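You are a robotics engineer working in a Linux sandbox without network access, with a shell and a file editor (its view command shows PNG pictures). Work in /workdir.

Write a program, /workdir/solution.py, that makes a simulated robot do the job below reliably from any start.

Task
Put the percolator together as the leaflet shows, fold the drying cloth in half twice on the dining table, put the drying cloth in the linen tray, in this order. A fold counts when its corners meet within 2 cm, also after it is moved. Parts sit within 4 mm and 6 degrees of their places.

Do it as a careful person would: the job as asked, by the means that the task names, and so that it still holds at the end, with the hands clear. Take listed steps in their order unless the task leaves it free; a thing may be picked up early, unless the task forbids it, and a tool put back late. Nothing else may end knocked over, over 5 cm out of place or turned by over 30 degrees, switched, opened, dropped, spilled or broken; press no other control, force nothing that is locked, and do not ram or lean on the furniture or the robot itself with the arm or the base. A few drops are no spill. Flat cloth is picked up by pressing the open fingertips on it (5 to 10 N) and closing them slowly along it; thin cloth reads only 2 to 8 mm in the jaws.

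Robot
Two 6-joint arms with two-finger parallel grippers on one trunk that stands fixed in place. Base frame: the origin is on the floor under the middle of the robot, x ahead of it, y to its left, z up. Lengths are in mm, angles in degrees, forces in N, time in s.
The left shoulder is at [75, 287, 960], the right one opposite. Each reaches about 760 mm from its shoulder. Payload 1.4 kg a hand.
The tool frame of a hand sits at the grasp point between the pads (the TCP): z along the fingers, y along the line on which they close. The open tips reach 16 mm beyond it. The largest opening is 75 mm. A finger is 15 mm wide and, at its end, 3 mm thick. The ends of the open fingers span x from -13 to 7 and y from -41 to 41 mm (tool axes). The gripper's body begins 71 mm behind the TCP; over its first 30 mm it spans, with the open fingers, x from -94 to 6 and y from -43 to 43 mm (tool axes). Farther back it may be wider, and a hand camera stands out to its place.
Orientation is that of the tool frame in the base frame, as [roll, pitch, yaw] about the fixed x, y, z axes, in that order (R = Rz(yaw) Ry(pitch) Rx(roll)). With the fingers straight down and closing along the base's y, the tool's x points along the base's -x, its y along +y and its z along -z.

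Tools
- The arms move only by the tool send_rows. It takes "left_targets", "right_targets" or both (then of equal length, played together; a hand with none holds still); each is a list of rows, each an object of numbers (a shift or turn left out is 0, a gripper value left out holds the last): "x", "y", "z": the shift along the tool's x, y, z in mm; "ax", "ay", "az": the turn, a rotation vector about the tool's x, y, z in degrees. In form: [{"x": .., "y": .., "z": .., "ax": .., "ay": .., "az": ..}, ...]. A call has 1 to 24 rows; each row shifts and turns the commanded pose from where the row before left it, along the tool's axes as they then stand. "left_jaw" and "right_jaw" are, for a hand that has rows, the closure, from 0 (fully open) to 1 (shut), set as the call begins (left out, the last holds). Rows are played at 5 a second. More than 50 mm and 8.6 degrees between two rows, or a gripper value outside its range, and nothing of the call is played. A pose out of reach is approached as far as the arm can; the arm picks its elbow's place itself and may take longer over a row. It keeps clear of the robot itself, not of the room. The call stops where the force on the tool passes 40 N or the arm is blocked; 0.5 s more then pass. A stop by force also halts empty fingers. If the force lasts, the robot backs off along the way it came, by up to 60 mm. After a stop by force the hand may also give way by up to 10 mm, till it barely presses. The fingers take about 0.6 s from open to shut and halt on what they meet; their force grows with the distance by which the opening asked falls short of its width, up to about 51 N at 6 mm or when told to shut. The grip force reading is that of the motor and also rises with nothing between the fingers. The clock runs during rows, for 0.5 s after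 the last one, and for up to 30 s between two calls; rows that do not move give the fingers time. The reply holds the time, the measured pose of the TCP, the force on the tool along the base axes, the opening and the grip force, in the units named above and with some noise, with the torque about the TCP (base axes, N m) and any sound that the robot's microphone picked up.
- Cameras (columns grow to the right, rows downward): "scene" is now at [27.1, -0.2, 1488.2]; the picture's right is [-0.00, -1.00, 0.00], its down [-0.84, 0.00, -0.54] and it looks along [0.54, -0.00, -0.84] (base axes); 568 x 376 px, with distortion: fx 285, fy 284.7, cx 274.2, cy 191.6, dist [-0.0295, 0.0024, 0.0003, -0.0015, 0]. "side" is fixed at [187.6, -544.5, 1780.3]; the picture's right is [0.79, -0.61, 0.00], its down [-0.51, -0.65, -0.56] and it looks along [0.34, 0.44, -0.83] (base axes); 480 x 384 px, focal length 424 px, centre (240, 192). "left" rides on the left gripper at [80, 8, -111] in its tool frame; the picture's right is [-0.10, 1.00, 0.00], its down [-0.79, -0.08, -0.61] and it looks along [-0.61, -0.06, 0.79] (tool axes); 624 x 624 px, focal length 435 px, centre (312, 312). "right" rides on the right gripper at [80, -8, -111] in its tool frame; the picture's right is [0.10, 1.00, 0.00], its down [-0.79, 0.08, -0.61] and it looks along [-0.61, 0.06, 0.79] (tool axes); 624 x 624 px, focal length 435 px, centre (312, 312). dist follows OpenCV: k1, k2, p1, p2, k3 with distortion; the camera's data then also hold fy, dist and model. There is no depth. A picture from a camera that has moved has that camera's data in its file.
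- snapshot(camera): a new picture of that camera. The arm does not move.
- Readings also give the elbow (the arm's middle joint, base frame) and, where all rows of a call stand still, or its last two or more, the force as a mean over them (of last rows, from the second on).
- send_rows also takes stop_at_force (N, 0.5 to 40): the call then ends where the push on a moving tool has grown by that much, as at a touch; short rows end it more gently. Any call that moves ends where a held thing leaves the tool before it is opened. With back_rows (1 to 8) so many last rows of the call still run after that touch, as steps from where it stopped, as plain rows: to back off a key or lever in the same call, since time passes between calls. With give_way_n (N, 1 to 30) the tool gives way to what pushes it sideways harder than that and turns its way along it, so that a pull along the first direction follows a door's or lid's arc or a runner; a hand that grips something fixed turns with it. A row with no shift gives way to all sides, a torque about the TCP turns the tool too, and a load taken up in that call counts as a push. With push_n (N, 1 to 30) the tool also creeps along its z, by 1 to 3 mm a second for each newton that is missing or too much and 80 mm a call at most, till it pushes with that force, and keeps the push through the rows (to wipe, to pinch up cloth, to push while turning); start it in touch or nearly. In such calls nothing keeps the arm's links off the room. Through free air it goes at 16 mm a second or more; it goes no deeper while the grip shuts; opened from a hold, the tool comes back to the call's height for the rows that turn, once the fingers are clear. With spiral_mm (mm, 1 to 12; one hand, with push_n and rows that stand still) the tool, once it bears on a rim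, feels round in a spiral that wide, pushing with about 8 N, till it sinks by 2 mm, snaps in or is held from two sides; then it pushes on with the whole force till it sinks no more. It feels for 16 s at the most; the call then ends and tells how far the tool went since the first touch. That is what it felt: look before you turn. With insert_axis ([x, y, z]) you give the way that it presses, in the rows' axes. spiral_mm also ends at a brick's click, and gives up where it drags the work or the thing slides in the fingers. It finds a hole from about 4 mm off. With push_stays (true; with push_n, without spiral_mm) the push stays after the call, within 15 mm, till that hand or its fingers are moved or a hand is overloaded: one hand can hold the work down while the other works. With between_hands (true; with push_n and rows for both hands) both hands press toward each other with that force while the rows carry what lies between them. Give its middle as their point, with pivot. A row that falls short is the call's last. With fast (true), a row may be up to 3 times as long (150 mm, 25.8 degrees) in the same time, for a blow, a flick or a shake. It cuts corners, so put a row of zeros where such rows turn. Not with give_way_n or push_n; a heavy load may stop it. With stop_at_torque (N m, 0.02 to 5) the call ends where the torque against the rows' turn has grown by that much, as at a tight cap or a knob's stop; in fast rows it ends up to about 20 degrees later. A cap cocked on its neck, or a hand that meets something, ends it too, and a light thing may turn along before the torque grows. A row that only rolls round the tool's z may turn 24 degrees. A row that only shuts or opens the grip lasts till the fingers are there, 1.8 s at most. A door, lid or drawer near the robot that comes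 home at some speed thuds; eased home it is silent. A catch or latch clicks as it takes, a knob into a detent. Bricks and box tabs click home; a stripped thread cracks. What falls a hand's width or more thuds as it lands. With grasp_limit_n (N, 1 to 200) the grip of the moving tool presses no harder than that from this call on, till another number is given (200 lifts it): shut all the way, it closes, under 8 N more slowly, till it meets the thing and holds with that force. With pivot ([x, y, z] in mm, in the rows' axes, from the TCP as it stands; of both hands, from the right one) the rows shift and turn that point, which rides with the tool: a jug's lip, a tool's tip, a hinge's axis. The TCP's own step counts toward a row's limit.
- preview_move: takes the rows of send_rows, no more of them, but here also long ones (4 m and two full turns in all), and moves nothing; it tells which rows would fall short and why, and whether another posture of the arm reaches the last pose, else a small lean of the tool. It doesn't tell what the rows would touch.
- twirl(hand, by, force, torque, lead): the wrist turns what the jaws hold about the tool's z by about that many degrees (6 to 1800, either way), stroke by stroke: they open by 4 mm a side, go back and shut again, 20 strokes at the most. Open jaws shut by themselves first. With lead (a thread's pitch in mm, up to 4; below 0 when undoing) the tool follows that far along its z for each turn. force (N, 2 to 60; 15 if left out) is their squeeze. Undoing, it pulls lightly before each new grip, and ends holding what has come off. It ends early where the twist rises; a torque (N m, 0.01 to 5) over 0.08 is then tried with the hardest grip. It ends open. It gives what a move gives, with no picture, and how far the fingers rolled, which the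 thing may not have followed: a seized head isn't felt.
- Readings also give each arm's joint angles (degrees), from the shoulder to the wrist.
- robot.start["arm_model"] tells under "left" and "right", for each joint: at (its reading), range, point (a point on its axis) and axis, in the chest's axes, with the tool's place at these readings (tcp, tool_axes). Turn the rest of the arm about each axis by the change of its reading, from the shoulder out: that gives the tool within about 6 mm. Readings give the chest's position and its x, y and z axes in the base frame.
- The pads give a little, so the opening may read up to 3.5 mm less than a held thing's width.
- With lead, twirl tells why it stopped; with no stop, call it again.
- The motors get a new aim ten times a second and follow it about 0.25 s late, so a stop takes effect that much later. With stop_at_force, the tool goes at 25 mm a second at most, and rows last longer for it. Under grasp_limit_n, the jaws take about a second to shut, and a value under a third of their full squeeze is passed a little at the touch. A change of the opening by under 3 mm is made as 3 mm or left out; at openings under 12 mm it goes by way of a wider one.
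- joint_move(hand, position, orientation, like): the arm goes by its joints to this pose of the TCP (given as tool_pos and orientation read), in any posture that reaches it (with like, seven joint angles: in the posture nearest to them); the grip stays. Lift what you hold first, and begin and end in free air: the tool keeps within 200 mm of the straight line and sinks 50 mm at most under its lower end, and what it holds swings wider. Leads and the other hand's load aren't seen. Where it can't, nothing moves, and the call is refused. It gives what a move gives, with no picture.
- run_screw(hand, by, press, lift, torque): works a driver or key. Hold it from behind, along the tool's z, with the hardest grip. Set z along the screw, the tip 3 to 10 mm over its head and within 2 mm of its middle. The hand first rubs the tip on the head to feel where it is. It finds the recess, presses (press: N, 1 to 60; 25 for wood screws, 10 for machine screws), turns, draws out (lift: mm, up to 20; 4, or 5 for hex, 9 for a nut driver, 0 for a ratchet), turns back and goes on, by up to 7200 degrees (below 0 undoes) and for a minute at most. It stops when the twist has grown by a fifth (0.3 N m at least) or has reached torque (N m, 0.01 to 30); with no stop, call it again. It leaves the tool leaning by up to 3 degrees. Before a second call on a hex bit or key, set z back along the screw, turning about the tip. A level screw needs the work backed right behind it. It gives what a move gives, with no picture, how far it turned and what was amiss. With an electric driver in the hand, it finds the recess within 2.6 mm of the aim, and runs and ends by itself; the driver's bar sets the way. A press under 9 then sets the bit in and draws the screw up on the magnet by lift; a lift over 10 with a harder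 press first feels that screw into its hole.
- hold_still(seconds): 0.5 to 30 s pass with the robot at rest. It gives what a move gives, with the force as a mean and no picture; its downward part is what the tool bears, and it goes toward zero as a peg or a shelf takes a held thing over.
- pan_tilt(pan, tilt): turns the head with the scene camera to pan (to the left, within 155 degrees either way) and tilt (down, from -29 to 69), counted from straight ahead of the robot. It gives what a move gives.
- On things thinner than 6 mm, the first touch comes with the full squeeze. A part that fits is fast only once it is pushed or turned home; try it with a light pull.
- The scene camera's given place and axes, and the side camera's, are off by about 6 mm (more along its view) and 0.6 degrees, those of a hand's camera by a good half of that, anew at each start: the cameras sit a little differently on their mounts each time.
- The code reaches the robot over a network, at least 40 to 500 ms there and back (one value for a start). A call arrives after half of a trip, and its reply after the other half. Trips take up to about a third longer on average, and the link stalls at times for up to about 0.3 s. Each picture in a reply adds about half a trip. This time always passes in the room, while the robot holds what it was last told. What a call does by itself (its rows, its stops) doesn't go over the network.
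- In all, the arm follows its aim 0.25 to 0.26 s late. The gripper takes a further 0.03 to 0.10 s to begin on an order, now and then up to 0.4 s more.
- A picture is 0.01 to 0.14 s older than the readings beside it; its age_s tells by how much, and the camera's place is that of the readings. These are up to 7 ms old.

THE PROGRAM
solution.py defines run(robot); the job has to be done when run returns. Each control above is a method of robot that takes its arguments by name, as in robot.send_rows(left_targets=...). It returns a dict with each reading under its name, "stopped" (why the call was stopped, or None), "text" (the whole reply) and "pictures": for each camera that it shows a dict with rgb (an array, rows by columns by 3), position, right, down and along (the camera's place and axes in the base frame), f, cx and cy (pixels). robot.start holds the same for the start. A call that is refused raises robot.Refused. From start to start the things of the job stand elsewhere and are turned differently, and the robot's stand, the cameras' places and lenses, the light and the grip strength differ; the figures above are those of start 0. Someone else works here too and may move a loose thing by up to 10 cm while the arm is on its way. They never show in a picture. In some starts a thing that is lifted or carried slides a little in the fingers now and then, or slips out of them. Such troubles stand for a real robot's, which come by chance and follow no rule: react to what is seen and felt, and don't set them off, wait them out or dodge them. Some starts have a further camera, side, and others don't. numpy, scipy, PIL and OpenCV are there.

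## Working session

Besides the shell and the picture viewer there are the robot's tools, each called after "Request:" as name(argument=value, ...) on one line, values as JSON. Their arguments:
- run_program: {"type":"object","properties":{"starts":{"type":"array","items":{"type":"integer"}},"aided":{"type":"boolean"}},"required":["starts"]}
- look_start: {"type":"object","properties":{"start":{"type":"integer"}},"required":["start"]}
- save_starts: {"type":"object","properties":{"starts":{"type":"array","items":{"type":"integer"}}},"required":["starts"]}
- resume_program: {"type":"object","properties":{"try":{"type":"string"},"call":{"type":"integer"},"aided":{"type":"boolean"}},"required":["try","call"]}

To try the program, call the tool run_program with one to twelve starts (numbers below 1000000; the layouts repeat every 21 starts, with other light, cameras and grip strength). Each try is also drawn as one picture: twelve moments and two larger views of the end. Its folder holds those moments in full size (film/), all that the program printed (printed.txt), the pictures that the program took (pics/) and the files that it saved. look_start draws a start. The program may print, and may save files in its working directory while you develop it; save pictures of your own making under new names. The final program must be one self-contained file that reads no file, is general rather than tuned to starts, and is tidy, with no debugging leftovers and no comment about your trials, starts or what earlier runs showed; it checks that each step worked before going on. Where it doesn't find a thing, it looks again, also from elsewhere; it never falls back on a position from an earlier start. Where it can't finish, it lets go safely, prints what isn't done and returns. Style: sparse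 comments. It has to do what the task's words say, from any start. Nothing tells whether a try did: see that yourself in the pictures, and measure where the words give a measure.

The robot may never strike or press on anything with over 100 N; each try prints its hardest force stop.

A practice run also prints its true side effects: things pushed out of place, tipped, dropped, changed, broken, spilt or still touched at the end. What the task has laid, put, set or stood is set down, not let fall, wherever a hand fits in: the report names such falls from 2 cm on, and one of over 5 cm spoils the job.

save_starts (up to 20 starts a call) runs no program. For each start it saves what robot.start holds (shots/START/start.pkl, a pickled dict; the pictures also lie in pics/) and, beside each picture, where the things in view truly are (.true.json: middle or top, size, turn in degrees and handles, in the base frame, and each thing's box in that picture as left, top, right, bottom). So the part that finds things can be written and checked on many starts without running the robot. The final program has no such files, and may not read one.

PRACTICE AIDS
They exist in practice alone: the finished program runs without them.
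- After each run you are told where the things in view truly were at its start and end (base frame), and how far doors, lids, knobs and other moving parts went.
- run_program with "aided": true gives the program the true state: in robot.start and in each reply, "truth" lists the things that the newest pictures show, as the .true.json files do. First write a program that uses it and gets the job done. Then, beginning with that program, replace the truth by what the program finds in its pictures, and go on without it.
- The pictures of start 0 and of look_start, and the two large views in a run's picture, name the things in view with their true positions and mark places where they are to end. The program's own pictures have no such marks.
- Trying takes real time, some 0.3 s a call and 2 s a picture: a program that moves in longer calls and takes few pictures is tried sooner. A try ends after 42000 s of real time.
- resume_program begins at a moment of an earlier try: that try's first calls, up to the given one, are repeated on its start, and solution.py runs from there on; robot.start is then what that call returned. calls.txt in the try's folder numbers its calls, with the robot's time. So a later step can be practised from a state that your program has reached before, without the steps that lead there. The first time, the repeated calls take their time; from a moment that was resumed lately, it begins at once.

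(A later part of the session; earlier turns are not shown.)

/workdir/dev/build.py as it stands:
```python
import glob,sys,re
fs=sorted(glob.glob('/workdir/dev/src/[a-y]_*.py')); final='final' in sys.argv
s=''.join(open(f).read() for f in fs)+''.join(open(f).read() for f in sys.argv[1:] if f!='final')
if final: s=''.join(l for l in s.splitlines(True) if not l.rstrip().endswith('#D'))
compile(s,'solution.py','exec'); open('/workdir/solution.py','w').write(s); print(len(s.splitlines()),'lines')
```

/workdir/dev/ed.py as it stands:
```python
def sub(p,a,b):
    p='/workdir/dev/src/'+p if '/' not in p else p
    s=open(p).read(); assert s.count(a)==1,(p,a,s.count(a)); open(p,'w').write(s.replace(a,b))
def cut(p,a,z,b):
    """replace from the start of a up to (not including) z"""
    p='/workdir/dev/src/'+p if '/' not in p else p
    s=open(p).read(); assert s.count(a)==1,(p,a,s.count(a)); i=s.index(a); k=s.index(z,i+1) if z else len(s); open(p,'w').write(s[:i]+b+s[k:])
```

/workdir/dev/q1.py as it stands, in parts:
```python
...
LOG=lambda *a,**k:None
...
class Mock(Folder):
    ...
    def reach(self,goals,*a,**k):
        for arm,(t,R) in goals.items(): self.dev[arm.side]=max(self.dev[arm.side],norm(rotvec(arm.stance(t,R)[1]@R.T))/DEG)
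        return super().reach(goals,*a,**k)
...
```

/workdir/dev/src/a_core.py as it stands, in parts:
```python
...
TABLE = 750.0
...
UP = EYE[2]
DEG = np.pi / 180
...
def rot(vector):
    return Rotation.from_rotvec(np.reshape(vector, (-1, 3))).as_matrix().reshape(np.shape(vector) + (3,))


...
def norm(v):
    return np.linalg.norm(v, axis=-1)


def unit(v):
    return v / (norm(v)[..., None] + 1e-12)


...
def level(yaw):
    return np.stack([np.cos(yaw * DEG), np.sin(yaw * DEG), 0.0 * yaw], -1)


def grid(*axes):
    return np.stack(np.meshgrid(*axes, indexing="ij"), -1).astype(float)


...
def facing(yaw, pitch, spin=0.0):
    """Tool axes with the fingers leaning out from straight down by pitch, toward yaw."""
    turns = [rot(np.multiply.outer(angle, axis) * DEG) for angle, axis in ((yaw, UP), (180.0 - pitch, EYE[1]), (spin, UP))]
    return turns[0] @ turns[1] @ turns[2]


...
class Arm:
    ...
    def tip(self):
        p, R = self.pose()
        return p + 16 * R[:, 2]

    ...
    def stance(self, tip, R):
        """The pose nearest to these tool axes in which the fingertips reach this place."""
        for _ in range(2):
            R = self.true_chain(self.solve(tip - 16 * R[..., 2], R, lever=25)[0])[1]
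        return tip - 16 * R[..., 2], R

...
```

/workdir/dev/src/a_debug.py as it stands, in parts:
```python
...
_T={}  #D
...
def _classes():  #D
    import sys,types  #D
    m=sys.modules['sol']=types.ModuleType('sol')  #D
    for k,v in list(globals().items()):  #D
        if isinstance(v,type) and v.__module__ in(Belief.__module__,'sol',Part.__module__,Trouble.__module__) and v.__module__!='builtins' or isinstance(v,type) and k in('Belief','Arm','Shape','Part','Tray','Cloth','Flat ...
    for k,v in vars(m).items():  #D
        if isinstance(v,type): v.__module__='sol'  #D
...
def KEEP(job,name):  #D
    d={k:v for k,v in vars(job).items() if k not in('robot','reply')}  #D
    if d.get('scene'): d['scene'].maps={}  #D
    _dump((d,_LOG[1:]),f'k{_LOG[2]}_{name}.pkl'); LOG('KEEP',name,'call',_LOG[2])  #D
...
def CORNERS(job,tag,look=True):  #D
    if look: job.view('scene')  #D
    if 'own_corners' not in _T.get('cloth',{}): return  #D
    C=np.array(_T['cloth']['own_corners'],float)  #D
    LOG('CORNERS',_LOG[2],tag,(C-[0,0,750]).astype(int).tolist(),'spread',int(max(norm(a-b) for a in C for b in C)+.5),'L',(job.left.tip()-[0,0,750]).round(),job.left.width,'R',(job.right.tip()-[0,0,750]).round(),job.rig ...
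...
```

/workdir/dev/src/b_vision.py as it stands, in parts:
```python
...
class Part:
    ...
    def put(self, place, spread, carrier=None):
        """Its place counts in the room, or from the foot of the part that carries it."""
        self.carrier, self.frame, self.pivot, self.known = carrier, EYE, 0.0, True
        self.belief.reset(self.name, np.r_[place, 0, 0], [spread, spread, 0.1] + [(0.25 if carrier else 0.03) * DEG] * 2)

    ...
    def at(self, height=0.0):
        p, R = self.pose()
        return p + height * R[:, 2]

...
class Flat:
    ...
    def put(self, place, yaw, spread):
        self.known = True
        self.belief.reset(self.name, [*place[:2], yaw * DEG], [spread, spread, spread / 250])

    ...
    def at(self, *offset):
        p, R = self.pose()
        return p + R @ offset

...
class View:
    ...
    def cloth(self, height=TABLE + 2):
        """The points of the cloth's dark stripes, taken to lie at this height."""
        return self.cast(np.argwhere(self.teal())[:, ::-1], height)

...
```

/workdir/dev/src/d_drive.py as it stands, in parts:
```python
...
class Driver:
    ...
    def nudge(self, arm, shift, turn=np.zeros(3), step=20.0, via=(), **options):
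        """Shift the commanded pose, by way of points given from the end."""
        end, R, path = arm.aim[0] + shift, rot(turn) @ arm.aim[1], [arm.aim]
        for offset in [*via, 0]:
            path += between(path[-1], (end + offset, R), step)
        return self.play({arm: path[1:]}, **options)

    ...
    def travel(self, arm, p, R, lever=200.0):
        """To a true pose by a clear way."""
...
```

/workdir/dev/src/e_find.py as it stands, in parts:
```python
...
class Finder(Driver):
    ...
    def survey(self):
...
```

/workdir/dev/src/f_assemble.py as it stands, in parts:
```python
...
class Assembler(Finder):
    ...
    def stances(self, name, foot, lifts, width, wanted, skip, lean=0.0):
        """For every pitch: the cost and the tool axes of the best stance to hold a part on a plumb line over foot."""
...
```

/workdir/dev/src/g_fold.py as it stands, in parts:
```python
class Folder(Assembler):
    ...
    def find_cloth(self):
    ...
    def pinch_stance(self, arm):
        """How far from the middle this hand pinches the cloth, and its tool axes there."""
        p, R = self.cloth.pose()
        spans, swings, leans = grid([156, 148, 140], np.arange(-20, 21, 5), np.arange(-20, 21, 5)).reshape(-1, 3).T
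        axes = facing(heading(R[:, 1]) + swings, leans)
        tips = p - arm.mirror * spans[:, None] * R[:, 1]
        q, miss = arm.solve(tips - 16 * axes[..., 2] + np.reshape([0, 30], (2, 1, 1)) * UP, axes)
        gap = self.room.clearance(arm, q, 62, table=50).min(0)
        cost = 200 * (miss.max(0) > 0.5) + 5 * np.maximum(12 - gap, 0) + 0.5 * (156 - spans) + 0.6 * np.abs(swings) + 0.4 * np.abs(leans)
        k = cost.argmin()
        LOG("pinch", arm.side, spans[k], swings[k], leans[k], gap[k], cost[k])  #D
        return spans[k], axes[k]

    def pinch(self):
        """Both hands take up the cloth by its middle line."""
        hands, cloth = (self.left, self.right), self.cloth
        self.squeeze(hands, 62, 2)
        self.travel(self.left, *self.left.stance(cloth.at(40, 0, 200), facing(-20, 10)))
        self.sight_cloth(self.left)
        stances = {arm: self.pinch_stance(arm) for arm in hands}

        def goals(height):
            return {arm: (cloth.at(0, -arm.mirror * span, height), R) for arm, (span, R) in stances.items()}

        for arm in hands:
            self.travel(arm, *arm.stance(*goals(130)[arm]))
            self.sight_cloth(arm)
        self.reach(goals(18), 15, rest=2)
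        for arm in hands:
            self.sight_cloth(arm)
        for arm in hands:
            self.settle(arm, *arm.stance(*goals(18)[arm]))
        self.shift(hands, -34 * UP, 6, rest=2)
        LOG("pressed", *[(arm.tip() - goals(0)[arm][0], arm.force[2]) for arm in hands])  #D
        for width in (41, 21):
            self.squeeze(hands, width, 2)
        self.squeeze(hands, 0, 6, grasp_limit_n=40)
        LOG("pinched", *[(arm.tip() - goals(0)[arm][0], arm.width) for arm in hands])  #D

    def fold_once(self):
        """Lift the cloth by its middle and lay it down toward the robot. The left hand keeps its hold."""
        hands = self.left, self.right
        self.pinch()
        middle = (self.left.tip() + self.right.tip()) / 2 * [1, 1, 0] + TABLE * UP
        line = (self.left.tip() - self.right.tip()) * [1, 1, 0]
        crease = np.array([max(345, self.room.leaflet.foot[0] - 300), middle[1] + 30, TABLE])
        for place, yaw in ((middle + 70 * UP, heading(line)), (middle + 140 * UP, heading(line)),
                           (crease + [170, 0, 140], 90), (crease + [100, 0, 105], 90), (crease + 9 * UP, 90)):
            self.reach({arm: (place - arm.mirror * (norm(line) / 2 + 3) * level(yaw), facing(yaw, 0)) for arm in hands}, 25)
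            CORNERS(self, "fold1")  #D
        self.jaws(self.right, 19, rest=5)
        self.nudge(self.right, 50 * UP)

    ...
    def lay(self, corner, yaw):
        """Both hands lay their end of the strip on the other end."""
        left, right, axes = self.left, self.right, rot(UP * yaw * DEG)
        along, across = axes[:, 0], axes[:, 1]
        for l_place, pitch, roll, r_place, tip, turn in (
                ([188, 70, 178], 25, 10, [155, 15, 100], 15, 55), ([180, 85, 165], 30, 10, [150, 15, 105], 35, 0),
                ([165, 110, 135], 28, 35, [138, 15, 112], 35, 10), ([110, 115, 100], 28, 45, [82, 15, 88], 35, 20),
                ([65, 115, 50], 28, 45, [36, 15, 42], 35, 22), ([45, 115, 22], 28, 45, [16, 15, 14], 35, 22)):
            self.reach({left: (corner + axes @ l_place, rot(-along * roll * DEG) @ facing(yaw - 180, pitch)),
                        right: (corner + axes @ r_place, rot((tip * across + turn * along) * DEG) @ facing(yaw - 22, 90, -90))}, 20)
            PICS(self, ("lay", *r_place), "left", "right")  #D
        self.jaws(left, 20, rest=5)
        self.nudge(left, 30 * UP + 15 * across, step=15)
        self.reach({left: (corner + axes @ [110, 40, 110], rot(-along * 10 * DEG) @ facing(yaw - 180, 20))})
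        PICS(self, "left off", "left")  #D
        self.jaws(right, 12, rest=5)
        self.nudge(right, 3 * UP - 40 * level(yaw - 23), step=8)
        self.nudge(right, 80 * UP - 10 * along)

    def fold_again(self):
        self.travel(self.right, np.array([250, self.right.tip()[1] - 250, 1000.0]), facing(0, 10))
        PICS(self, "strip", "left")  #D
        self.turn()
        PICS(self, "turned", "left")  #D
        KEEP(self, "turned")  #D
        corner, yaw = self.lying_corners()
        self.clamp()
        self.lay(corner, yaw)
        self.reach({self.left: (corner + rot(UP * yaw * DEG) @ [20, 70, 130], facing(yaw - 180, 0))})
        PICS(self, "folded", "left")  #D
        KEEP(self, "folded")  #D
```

```bash
cd /workdir/dev && python3 - <<'E'
from ed import *
sub('g_fold.py','grid([156, 148, 140], np.arange(-20, 21, 5), np.arange(-20, 21, 5))','grid(np.arange(156, 105, -8), np.arange(-10, 11, 5), np.arange(-15, 16, 5))')
sub('g_fold.py','0.5 * (156 - spans) + 0.6 * np.abs(swings) + 0.4 * np.abs(leans)','0.3 * (156 - spans) + 0.8 * np.abs(swings) + 0.5 * np.abs(leans)')
sub('g_fold.py','''        middle = (self.left.tip() + self.right.tip()) / 2 * [1, 1, 0] + TABLE * UP
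        line = (self.left.tip() - self.right.tip()) * [1, 1, 0]
''','''        tips = {arm: arm.tip() * [1, 1, 0] + TABLE * UP for arm in hands}
        line = unit(tips[self.left] - tips[self.right])
        spans = {arm: (tips[arm] - self.cloth.at(0, 0, 0)) @ line for arm in hands}
        middle = tips[self.left] - spans[self.left] * line
''')
sub('g_fold.py','place - arm.mirror * (norm(line) / 2 + 3) * level(yaw)','place + (spans[arm] - 3 * arm.mirror) * level(yaw)')
sub('g_fold.py','''        self.reach({self.left: (corner + rot(UP * yaw * DEG) @ [20, 70, 130], facing(yaw - 180, 0))})
''','''        self.travel(self.right, *self.right.stance(corner + [-60, -110, 180], facing(60, 35)))
        self.reach({self.left: (corner + rot(UP * yaw * DEG) @ [20, 70, 130], facing(yaw - 180, 0))})
''')
E
python3 q1.py 2>&1 | grep -v "pinch left 156.0 0.0 0.0\|^[0-9]" | cut -c1-100
cat > x33.py <<'E'


class Aided(Folder):
    def hanging_corners(self): return np.array(_T['cloth']['own_corners'],float)[2:].mean(0)
    def lying_corners(self): return np.array(_T['cloth']['own_corners'],float)[:2].mean(0)*[1,1,0]+TABLE*UP,85.
def fake(j):
    P=j.parts; P['lid'].put([0,0,108],1,P['pot']); P['knob'].put([0,0,37.4],1,P['lid'])
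def run(robot):
    j=Aided(robot)
    try:
        j.survey(); fake(j); j.find_cloth(); CORNERS(j,'flat',False); KEEP(j,'flat')
        j.fold_once(); j.fold_again()
    except Trouble as e: print('GAVE UP',e); LOG('GAVE UP',e)
E
sed -i "s/'Job','Assembler','Folder')/'Job','Assembler','Folder','Aided')/" src/a_debug.py; cd ..; python3 dev/build.py dev/x33.py
```

```text
      pinch right 156.0 0.0 0.0 16.19012319809916 0.0
     fold1 miss 0 gap 10 table 66 arms 109 devL 0 devR 0
     fold1 miss 0 gap 93 table 213 arms 118 devL 1 devR 12
     folded miss 0 gap 45 table 38 arms -6 devL 0 devR 0
      pinch right 156.0 0.0 0.0 13.092117728381353 0.0
     fold1 miss 0 gap 93 table 213 arms 115 devL 1 devR 12
     folded miss 0 gap 22 table 38 arms -7 devL 0 devR 0
      pinch right 156.0 0.0 5.0 24.860365353164717 2.5
     folded miss 0 gap 31 table 38 arms -10 devL 0 devR 0
      pinch right 156.0 -10.0 0.0 6.386621833924938 36.066890830375314
     fold1 miss 0 gap -6 table 66 arms 105 devL 0 devR 0
     fold1 miss 0 gap 96 table 215 arms 110 devL 0 devR 11
     folded miss 0 gap 24 table 38 arms -5 devL 0 devR 0
      pinch right 156.0 0.0 0.0 14.829853280239362 0.0
     folded miss 0 gap 35 table 38 arms -10 devL 0 devR 0
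      pinch right 148.0 0.0 5.0 14.280982584711197 4.9
     fold1 miss 0 gap 9 table 66 arms 91 devL 0 devR 0
     fold1 miss 0 gap 100 table 214 arms 95 devL 0 devR 12
     folded miss 0 gap 22 table 38 arms -5 devL 0 devR 0
      pinch right 156.0 0.0 -5.0 0.8521575927734375 58.23921203613281
     fold1 miss 0 gap -13 table 58 arms 93 devL 0 devR 0
     fold1 miss 0 gap 74 table 213 arms 118 devL 1 devR 12
     folded miss 0 gap 1 table 38 arms -7 devL 0 devR 0
      pinch right 156.0 0.0 5.0 13.387985424732186 2.5
     fold1 miss 0 gap 7 table 66 arms 112 devL 0 devR 0
     folded miss 0 gap 33 table 38 arms -10 devL 0 devR 0
      pinch right 148.0 -10.0 0.0 7.90875139686624 30.8562430156688
     fold1 miss 0 gap -4 table 66 arms 99 devL 0 devR 0
     folded miss 7 gap -2 table 37 arms -7 devL 4 devR 0
      pinch right 148.0 -10.0 0.0 -1.0708560943603516 75.75428047180176
     fold1 miss 0 gap -14 table 66 arms 99 devL 0 devR 0
     folded miss 0 gap 1 table 38 arms -10 devL 0 devR 0
      pinch right 148.0 10.0 0.0 -0.9310455322265625 75.05522766113282
     fold1 miss 0 gap -14 table 66 arms 90 devL 0 devR 0
     fold1 miss 0 gap 90 table 211 arms 103 devL 0 devR 16
     folded miss 0 gap 8 table 38 arms -2 devL 0 devR 0
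      pinch right 156.0 5.0 0.0 11.520929118325508 6.395354408372459
     fold1 miss 0 gap 0 table 66 arms 112 devL 0 devR 0
     folded miss 0 gap 21 table 38 arms -14 devL 0 devR 0
      pinch right 156.0 -10.0 0.0 7.387837304795486 31.06081347602257
     fold1 miss 0 gap -5 table 66 arms 104 devL 0 devR 0
     fold1 miss 0 gap 78 table 211 arms 109 devL 0 devR 15
     folded miss 0 gap 7 table 38 arms -2 devL 0 devR 0
      pinch right 148.0 0.0 -5.0 8.459087208798223 22.60456395600888
     fold1 miss 0 gap -4 table 58 arms 96 devL 0 devR 0
     folded miss 18 gap 10 table 36 arms -2 devL 10 devR 0
      pinch right 156.0 -10.0 0.0 9.018941620394628 22.90529189802686
     fold1 miss 0 gap -3 table 66 arms 107 devL 0 devR 0
     folded miss 0 gap -7 table 38 arms -13 devL 0 devR 0
      pinch right 156.0 0.0 -5.0 13.782304794503347 2.5
     fold1 miss 0 gap 5 table 58 arms 103 devL 0 devR 0
     folded miss 16 gap 21 table 37 arms -9 devL 6 devR 0
      pinch right 156.0 10.0 -5.0 12.662177877985542 10.5
     fold1 miss 0 gap -1 table 58 arms 100 devL 0 devR 0
     folded miss 9 gap 0 table 37 arms -5 devL 6 devR 0
      pinch right 148.0 10.0 0.0 5.681517634280187 41.99241182859907
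     fold1 miss 0 gap -6 table 66 arms 101 devL 0 devR 0
     fold1 miss 0 gap 96 table 212 arms 112 devL 1 devR 14
     folded miss 0 gap 20 table 38 arms -6 devL 0 devR 0
      pinch right 156.0 0.0 0.0 14.610409258324736 0.0
     fold1 miss 0 gap 5 table 66 arms 112 devL 0 devR 0
     folded miss 0 gap 27 table 38 arms -13 devL 0 devR 0
      pinch left 156.0 0.0 -5.0 29.18641815978582 2.5
      pinch right 148.0 0.0 0.0 12.704057077706892 2.4
     fold1 miss 0 gap 2 table 58 arms 111 devL 1 devR 0
     folded miss 16 gap 29 table 36 arms 2 devL 11 devR 0
      pinch right 156.0 0.0 0.0 14.95478492284083 0.0
     fold1 miss 0 gap 6 table 66 arms 112 devL 0 devR 0
     folded miss 3 gap 40 table 38 arms -7 devL 3 devR 0
1677 lines
```

```bash
cd /workdir/dev && python3 - <<'E'
from ed import *
sub('g_fold.py','''        stances = {arm: self.pinch_stance(arm) for arm in hands}
''','''        stances = {}
''')
sub('g_fold.py','''        for arm in hands:
            self.travel(arm, *arm.stance(*goals(130)[arm]))
''','''        for arm in hands:
            stances[arm] = self.pinch_stance(arm)
            self.travel(arm, *arm.stance(*goals(130)[arm]))
''')
sub('g_fold.py','np.reshape([0, 30], (2, 1, 1))','np.reshape([0, 20, 45], (3, 1, 1))')
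sub('g_fold.py','''        self.reach({left: (corner + axes @ [110, 40, 110], rot(-along * 10 * DEG) @ facing(yaw - 180, 20))})
''','''        self.reach({left: (corner + axes @ [120, 50, 110], rot(-along * 10 * DEG) @ facing(yaw - 180, 20))})
''')
sub('g_fold.py','''        self.nudge(right, 80 * UP - 10 * along)
''','''        self.nudge(right, 80 * UP - 30 * along)
''')
sub('g_fold.py','''        self.travel(self.right, *self.right.stance(corner + [-60, -110, 180], facing(60, 35)))
        self.reach({self.left: (corner + rot(UP * yaw * DEG) @ [20, 70, 130], facing(yaw - 180, 0))})
''','''        self.travel(self.right, *self.right.stance(corner + [-90, -90, 180], facing(60, 35)))
        self.reach({self.left: (corner + rot(UP * yaw * DEG) @ [70, 70, 130], facing(yaw - 180, 5))})
''')
E
python3 q1.py 2>&1 | grep -v "pinch left 156.0 0.0 0.0\|^[0-9]" | cut -c1-100; cd ..; python3 dev/build.py dev/x33.py
```

```text
      pinch right 156.0 0.0 0.0 18.12412068245864 0.0
     fold1 miss 0 gap 10 table 66 arms 109 devL 0 devR 0
     fold1 miss 0 gap 93 table 213 arms 118 devL 1 devR 12
      pinch right 156.0 0.0 0.0 19.822291132178897 0.0
     fold1 miss 0 gap 93 table 213 arms 115 devL 1 devR 12
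      pinch right 156.0 0.0 0.0 39.064853534480505 0.0
      pinch right 156.0 0.0 -5.0 18.04434197117118 2.5
     fold1 miss 0 gap 6 table 58 arms 83 devL 0 devR 0
     fold1 miss 0 gap 96 table 215 arms 110 devL 0 devR 11
      pinch right 156.0 0.0 0.0 19.151236297013817 0.0
      pinch right 156.0 0.0 0.0 20.258204166293808 0.0
     fold1 miss 0 gap 97 table 215 arms 102 devL 0 devR 11
      pinch right 156.0 0.0 -10.0 12.796722412109375 5.0
     fold1 miss 0 gap -1 table 50 arms 76 devL 0 devR 0
     fold1 miss 0 gap 74 table 213 arms 118 devL 1 devR 12
     folded miss 0 gap -3 table 38 arms 58 devL 0 devR 0
      pinch right 156.0 0.0 0.0 27.566598878450108 0.0
      pinch right 156.0 0.0 -10.0 18.613439850224367 5.0
     fold1 miss 0 gap 5 table 50 arms 81 devL 0 devR 0
     folded miss 15 gap -5 table 37 arms 52 devL 0 devR 0
      pinch right 156.0 0.0 -10.0 13.351348876953125 5.0
     fold1 miss 0 gap -0 table 50 arms 69 devL 0 devR 0
     folded miss 0 gap -3 table 38 arms 55 devL 0 devR 0
      pinch right 156.0 0.0 -10.0 19.16922184943987 5.0
     fold1 miss 0 gap 6 table 50 arms 66 devL 0 devR 0
     fold1 miss 0 gap 82 table 212 arms 111 devL 0 devR 15
     folded miss 0 gap 4 table 38 arms 58 devL 0 devR 0
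      pinch right 148.0 0.0 0.0 14.228212384186257 2.4
     fold1 miss 0 gap 5 table 66 arms 104 devL 0 devR 0
     folded miss 7 gap 31 table 38 arms 49 devL 0 devR 0
      pinch right 148.0 0.0 -5.0 16.519323189898493 4.9
     fold1 miss 0 gap 3 table 58 arms 74 devL 0 devR 0
     fold1 miss 0 gap 83 table 210 arms 101 devL 0 devR 16
     folded miss 0 gap 3 table 38 arms 58 devL 0 devR 0
      pinch right 156.0 0.0 -10.0 19.47489893619573 5.0
     fold1 miss 0 gap 6 table 50 arms 86 devL 0 devR 0
     folded miss 27 gap 7 table 36 arms 44 devL 0 devR 0
      pinch right 156.0 0.0 -10.0 19.881114221361493 5.0
     fold1 miss 0 gap 7 table 49 arms 72 devL 0 devR 0
     folded miss 2 gap -11 table 38 arms 50 devL 0 devR 0
      pinch right 156.0 0.0 -5.0 17.723943877706873 2.5
     fold1 miss 0 gap 5 table 58 arms 103 devL 0 devR 0
     folded miss 25 gap 18 table 37 arms 45 devL 0 devR 0
      pinch right 156.0 0.0 -10.0 16.18034569748263 5.0
     fold1 miss 0 gap 3 table 50 arms 90 devL 0 devR 0
     folded miss 17 gap -3 table 37 arms 51 devL 0 devR 0
      pinch right 148.0 0.0 -5.0 17.84241110352213 4.9
     fold1 miss 0 gap 5 table 58 arms 88 devL 0 devR 0
     fold1 miss 0 gap 96 table 212 arms 112 devL 1 devR 14
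      pinch right 156.0 0.0 0.0 14.610409258324736 0.0
     fold1 miss 0 gap 5 table 66 arms 112 devL 0 devR 0
     folded miss 5 gap 31 table 38 arms 50 devL 0 devR 0
      pinch left 156.0 0.0 -5.0 29.18641815978582 2.5
      pinch right 148.0 0.0 0.0 12.704057077706892 2.4
     fold1 miss 0 gap 2 table 58 arms 111 devL 1 devR 0
     folded miss 24 gap 28 table 36 arms 49 devL 1 devR 0
      pinch right 156.0 0.0 0.0 14.95478492284083 0.0
     fold1 miss 0 gap 6 table 66 arms 112 devL 0 devR 0
     folded miss 11 gap 38 table 38 arms 53 devL 0 devR 0
1678 lines
```

```bash
cd /workdir && sed -i 's/self.nudge(right, 80 \* UP - 30 \* along)/self.nudge(right, 80 * UP - 10 * along)/' dev/src/g_fold.py && python3 dev/build.py dev/x33.py
```

```text
1678 lines
```

Request:
run_program(starts=[0,2,11,12,13,16], aided=true)

```text
start 0: the program ran to its end; ended at 189 s after 120 calls; force stops 0; side effects: none; picture: runs/093_start0/film.png
truly, at the start (base frame, mm): coffee pot middle [544.0, -252.0, 807.0], turned 20.0 degrees; pump stem middle [502.0, -402.0, 815.0], turned -65.0 degrees; copper spring middle [732.0, -223.0, 760.0], turned 150.0 degrees; coffee filter cup middle [314.0, -327.0, 770.0], turned -10.0 degrees; spreader plate middle [393.0, -233.0, 757.0], turned -92.0 degrees; coffee pot lid middle [647.0, -412.0, 773.0], turned -112.0 degrees; amber knob middle [399.0, -338.0, 765.0], turned 63.0 degrees; drying cloth middle [493.0, 45.0, 751.0], its own corners [[339.0, -155.0, 751.0], [619.0, -165.0, 751.0], [641.0, 237.0, 751.0], [359.0, 247.0, 751.0]], 100% lying open; dining table top [571.0, 30.0, 750.0], turned -90.0 degrees; linen tray top [539.0, 421.0, 757.0], turned -98.0 degrees
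truly, at the end (base frame, mm): coffee pot middle [544.0, -252.0, 807.0], turned 20.0 degrees; pump stem middle [502.0, -402.0, 815.0], turned -65.0 degrees; copper spring middle [732.0, -223.0, 760.0], turned 150.0 degrees; coffee filter cup middle [314.0, -327.0, 770.0], turned -10.0 degrees; spreader plate middle [393.0, -233.0, 757.0], turned -92.0 degrees; coffee pot lid middle [647.0, -412.0, 773.0], turned -112.0 degrees; amber knob middle [399.0, -338.0, 765.0], turned 63.0 degrees; drying cloth middle [425.0, 121.0, 763.0], its own corners [[320.0, 30.0, 751.0], [587.0, 78.0, 751.0], [471.0, 55.0, 754.0], [474.0, 57.0, 755.0]], 35% lying open; dining table top [571.0, 30.0, 750.0], turned -90.0 degrees; linen tray top [539.0, 421.0, 757.0], turned -98.0 degrees; linen tray middle [539.0, 421.0, 765.0], turned -98.0 degrees; leaflet middle [771.0, 33.0, 883.0], turned -88.0 degrees

start 2: the program ran to its end; ended at 149 s after 124 calls; force stops 0; side effects: none; picture: runs/093_start2/film.png
truly, at the start (base frame, mm): coffee pot middle [456.0, -267.0, 807.0], turned -1.0 degrees; pump stem middle [338.0, -400.0, 815.0], turned 165.0 degrees; copper spring middle [645.0, -360.0, 760.0], turned 36.0 degrees; coffee filter cup middle [234.0, -426.0, 770.0], turned -76.0 degrees; spreader plate middle [266.0, -219.0, 757.0], turned 1.0 degrees; coffee pot lid middle [470.0, -401.0, 773.0], turned -155.0 degrees; amber knob middle [236.0, -337.0, 765.0], turned 2.0 degrees; drying cloth middle [375.0, 41.0, 751.0], its own corners [[226.0, -164.0, 751.0], [508.0, -166.0, 751.0], [517.0, 237.0, 751.0], [235.0, 239.0, 751.0]], 100% lying open; dining table top [471.0, 30.0, 750.0], turned -90.0 degrees; linen tray top [417.0, 411.0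, 757.0], turned -99.0 degrees; leaflet middle [666.0, 38.0, 883.0], turned -87.0 degrees
truly, at the end (base frame, mm): coffee pot middle [456.0, -267.0, 807.0], turned -1.0 degrees; pump stem middle [338.0, -400.0, 815.0], turned 165.0 degrees; copper spring middle [645.0, -360.0, 760.0], turned 36.0 degrees; coffee filter cup middle [234.0, -426.0, 770.0], turned -76.0 degrees; spreader plate middle [266.0, -219.0, 757.0], turned 1.0 degrees; coffee pot lid middle [470.0, -401.0, 773.0], turned -155.0 degrees; amber knob middle [236.0, -337.0, 765.0], turned 2.0 degrees; drying cloth middle [385.0, 73.0, 755.0], its own corners [[442.0, -25.0, 751.0], [446.0, -17.0, 753.0], [444.0, -27.0, 752.0], [451.0, -28.0, 756.0]], 27% lying open; dining table top [471.0, 30.0, 750.0], turned -90.0 degrees; linen tray top [417.0, 411.0, 757.0], turned -99.0 degrees; leaflet middle [666.0, 38.0, 883.0], turned -87.0 degrees; linen tray middle [417.0, 411.0, 765.0], turned -99.0 degrees

start 11: the program ran to its end; ended at 183 s after 123 calls; force stops 0; side effects: none; picture: runs/093_start11/film.png
truly, at the start (base frame, mm): coffee pot middle [409.0, -320.0, 807.0], turned 5.0 degrees; pump stem middle [387.0, -435.0, 815.0], turned -87.0 degrees; copper spring middle [530.0, -322.0, 760.0], turned -108.0 degrees; coffee filter cup middle [260.0, -467.0, 770.0], turned -25.0 degrees; spreader plate middle [255.0, -256.0, 757.0], turned -78.0 degrees; coffee pot lid middle [578.0, -406.0, 773.0], turned -170.0 degrees; amber knob middle [251.0, -361.0, 765.0], turned -64.0 degrees; drying cloth middle [401.0, -11.0, 751.0], its own corners [[270.0, -227.0, 751.0], [551.0, -206.0, 751.0], [525.0, 196.0, 751.0], [245.0, 174.0, 751.0]], 100% lying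 open; dining table top [471.0, -20.0, 750.0], turned -90.0 degrees; linen tray top [441.0, 362.0, 757.0], turned -91.0 degrees; linen tray middle [441.0, 362.0, 765.0], turned -91.0 degrees
truly, at the end (base frame, mm): coffee pot middle [409.0, -320.0, 807.0], turned 5.0 degrees; pump stem middle [387.0, -435.0, 815.0], turned -87.0 degrees; copper spring middle [530.0, -322.0, 760.0], turned -108.0 degrees; coffee filter cup middle [260.0, -467.0, 770.0], turned -25.0 degrees; spreader plate middle [255.0, -256.0, 757.0], turned -78.0 degrees; coffee pot lid middle [578.0, -406.0, 773.0], turned -170.0 degrees; amber knob middle [251.0, -361.0, 765.0], turned -64.0 degrees; drying cloth middle [373.0, 9.0, 758.0], its own corners [[418.0, -90.0, 751.0], [441.0, -80.0, 751.0], [428.0, -93.0, 752.0], [434.0, -90.0, 754.0]], 27% lying open; dining table top [471.0, -20.0, 750.0], turned -90.0 degrees; linen tray top [441.0, 362.0, 757.0], turned -91.0 degrees; leaflet middle [654.0, -23.0, 883.0], turned -91.0 degrees; linen tray middle [441.0, 362.0, 765.0], turned -91.0 degrees

start 12: the program ran to its end; ended at 186 s after 120 calls; force stops 0; side effects: none; picture: runs/093_start12/film.png
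truly, at the start (base frame, mm): coffee pot middle [463.0, -155.0, 807.0], turned 12.0 degrees; pump stem middle [478.0, -303.0, 815.0], turned -65.0 degrees; copper spring middle [589.0, -136.0, 760.0], turned 115.0 degrees; coffee filter cup middle [268.0, -305.0, 770.0], turned 46.0 degrees; spreader plate middle [301.0, -109.0, 757.0], turned -103.0 degrees; coffee pot lid middle [708.0, -190.0, 773.0], turned 161.0 degrees; amber knob middle [299.0, -194.0, 765.0], turned -120.0 degrees; drying cloth middle [414.0, 125.0, 751.0], its own corners [[275.0, -86.0, 754.0], [555.0, -76.0, 751.0], [547.0, 327.0, 751.0], [266.0, 317.0, 751.0]], 100% lying open; dining table top [521.0, 130.0, 750.0], turned -90.0 degrees; linen tray top [474.0, 523.0, 757.0], turned -96.0 degrees; leaflet middle [696.0, 147.0, 883.0], turned -85.0 degrees
truly, at the end (base frame, mm): coffee pot middle [463.0, -155.0, 807.0], turned 12.0 degrees; pump stem middle [478.0, -303.0, 815.0], turned -65.0 degrees; copper spring middle [589.0, -136.0, 760.0], turned 115.0 degrees; coffee filter cup middle [268.0, -305.0, 770.0], turned 46.0 degrees; spreader plate middle [301.0, -109.0, 757.0], turned -103.0 degrees; coffee pot lid middle [708.0, -190.0, 773.0], turned 161.0 degrees; amber knob middle [299.0, -194.0, 765.0], turned -120.0 degrees; drying cloth middle [379.0, 151.0, 755.0], its own corners [[437.0, 53.0, 751.0], [440.0, 60.0, 753.0], [444.0, 49.0, 754.0], [451.0, 54.0, 756.0]], 28% lying open; dining table top [521.0, 130.0, 750.0], turned -90.0 degrees; linen tray top [474.0, 523.0, 757.0], turned -96.0 degrees; leaflet middle [696.0, 147.0, 883.0], turned -85.0 degrees; linen tray middle [474.0, 523.0, 765.0], turned -96.0 degrees

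start 13: the program ran to its end; ended at 166 s after 127 calls; force stops 0; side effects: none; picture: runs/093_start13/film.png
truly, at the start (base frame, mm): coffee pot middle [439.0, -365.0, 807.0], turned 0.0 degrees; pump stem middle [422.0, -497.0, 815.0], turned -149.0 degrees; copper spring middle [591.0, -331.0, 760.0], turned -139.0 degrees; coffee filter cup middle [297.0, -524.0, 770.0], turned -81.0 degrees; spreader plate middle [298.0, -348.0, 757.0], turned -81.0 degrees; coffee pot lid middle [688.0, -450.0, 773.0], turned 131.0 degrees; amber knob middle [305.0, -447.0, 765.0], turned 81.0 degrees; drying cloth middle [438.0, -80.0, 751.0], its own corners [[284.0, -280.0, 751.0], [564.0, -290.0, 751.0], [586.0, 112.0, 751.0], [304.0, 122.0, 751.0]], 100% lying open; dining table top [521.0, -70.0, 750.0], turned -90.0 degrees; linen tray top [467.0, 276.0, 757.0], turned -96.0 degrees; linen tray middle [467.0, 276.0, 765.0], turned -96.0 degrees
truly, at the end (base frame, mm): coffee pot middle [439.0, -365.0, 807.0], turned 0.0 degrees; pump stem middle [422.0, -497.0, 815.0], turned -149.0 degrees; copper spring middle [591.0, -331.0, 760.0], turned -139.0 degrees; coffee filter cup middle [297.0, -524.0, 770.0], turned -81.0 degrees; spreader plate middle [298.0, -348.0, 757.0], turned -81.0 degrees; coffee pot lid middle [688.0, -450.0, 773.0], turned 131.0 degrees; amber knob middle [305.0, -447.0, 765.0], turned 81.0 degrees; drying cloth middle [381.0, -53.0, 755.0], its own corners [[434.0, -158.0, 751.0], [443.0, -145.0, 753.0], [437.0, -153.0, 754.0], [441.0, -155.0, 756.0]], 26% lying open; dining table top [521.0, -70.0, 750.0], turned -90.0 degrees; linen tray top [467.0, 276.0, 757.0], turned -96.0 degrees; leaflet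 middle [722.0, -108.0, 883.0], turned -89.0 degrees; linen tray middle [467.0, 276.0, 765.0], turned -96.0 degrees

start 16: the program ran to its end; ended at 158 s after 131 calls; force stops 0; side effects: none; picture: runs/093_start16/film.png
truly, at the start (base frame, mm): coffee pot middle [496.0, -295.0, 807.0], turned 9.0 degrees; pump stem middle [468.0, -444.0, 815.0], turned -78.0 degrees; copper spring middle [665.0, -277.0, 760.0], turned 85.0 degrees; coffee filter cup middle [365.0, -463.0, 770.0], turned -82.0 degrees; spreader plate middle [346.0, -265.0, 757.0], turned -80.0 degrees; coffee pot lid middle [767.0, -355.0, 773.0], turned -67.0 degrees; amber knob middle [342.0, -349.0, 765.0], turned 96.0 degrees; drying cloth middle [505.0, -23.0, 751.0], its own corners [[378.0, -241.0, 751.0], [657.0, -215.0, 751.0], [626.0, 186.0, 751.0], [346.0, 160.0, 751.0]], 100% lying open; dining table top [571.0, -20.0, 750.0], turned -90.0 degrees; linen tray top [510.0, 322.0, 757.0], turned -92.0 degrees; linen tray middle [510.0, 322.0, 765.0], turned -92.0 degrees
truly, at the end (base frame, mm): coffee pot middle [496.0, -295.0, 807.0], turned 9.0 degrees; pump stem middle [468.0, -444.0, 815.0], turned -78.0 degrees; copper spring middle [665.0, -277.0, 760.0], turned 85.0 degrees; coffee filter cup middle [365.0, -463.0, 770.0], turned -82.0 degrees; spreader plate middle [346.0, -265.0, 757.0], turned -80.0 degrees; coffee pot lid middle [767.0, -355.0, 773.0], turned -67.0 degrees; amber knob middle [342.0, -349.0, 765.0], turned 96.0 degrees; drying cloth middle [439.0, 9.0, 761.0], its own corners [[321.0, -43.0, 751.0], [587.0, -47.0, 751.0], [462.0, -67.0, 767.0], [462.0, -68.0, 769.0]], 32% lying open; dining table top [571.0,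 -20.0, 750.0], turned -90.0 degrees; linen tray top [510.0, 322.0, 757.0], turned -92.0 degrees; linen tray middle [510.0, 322.0, 765.0], turned -92.0 degrees; leaflet middle [757.0, -31.0, 883.0], turned -91.0 degrees
```

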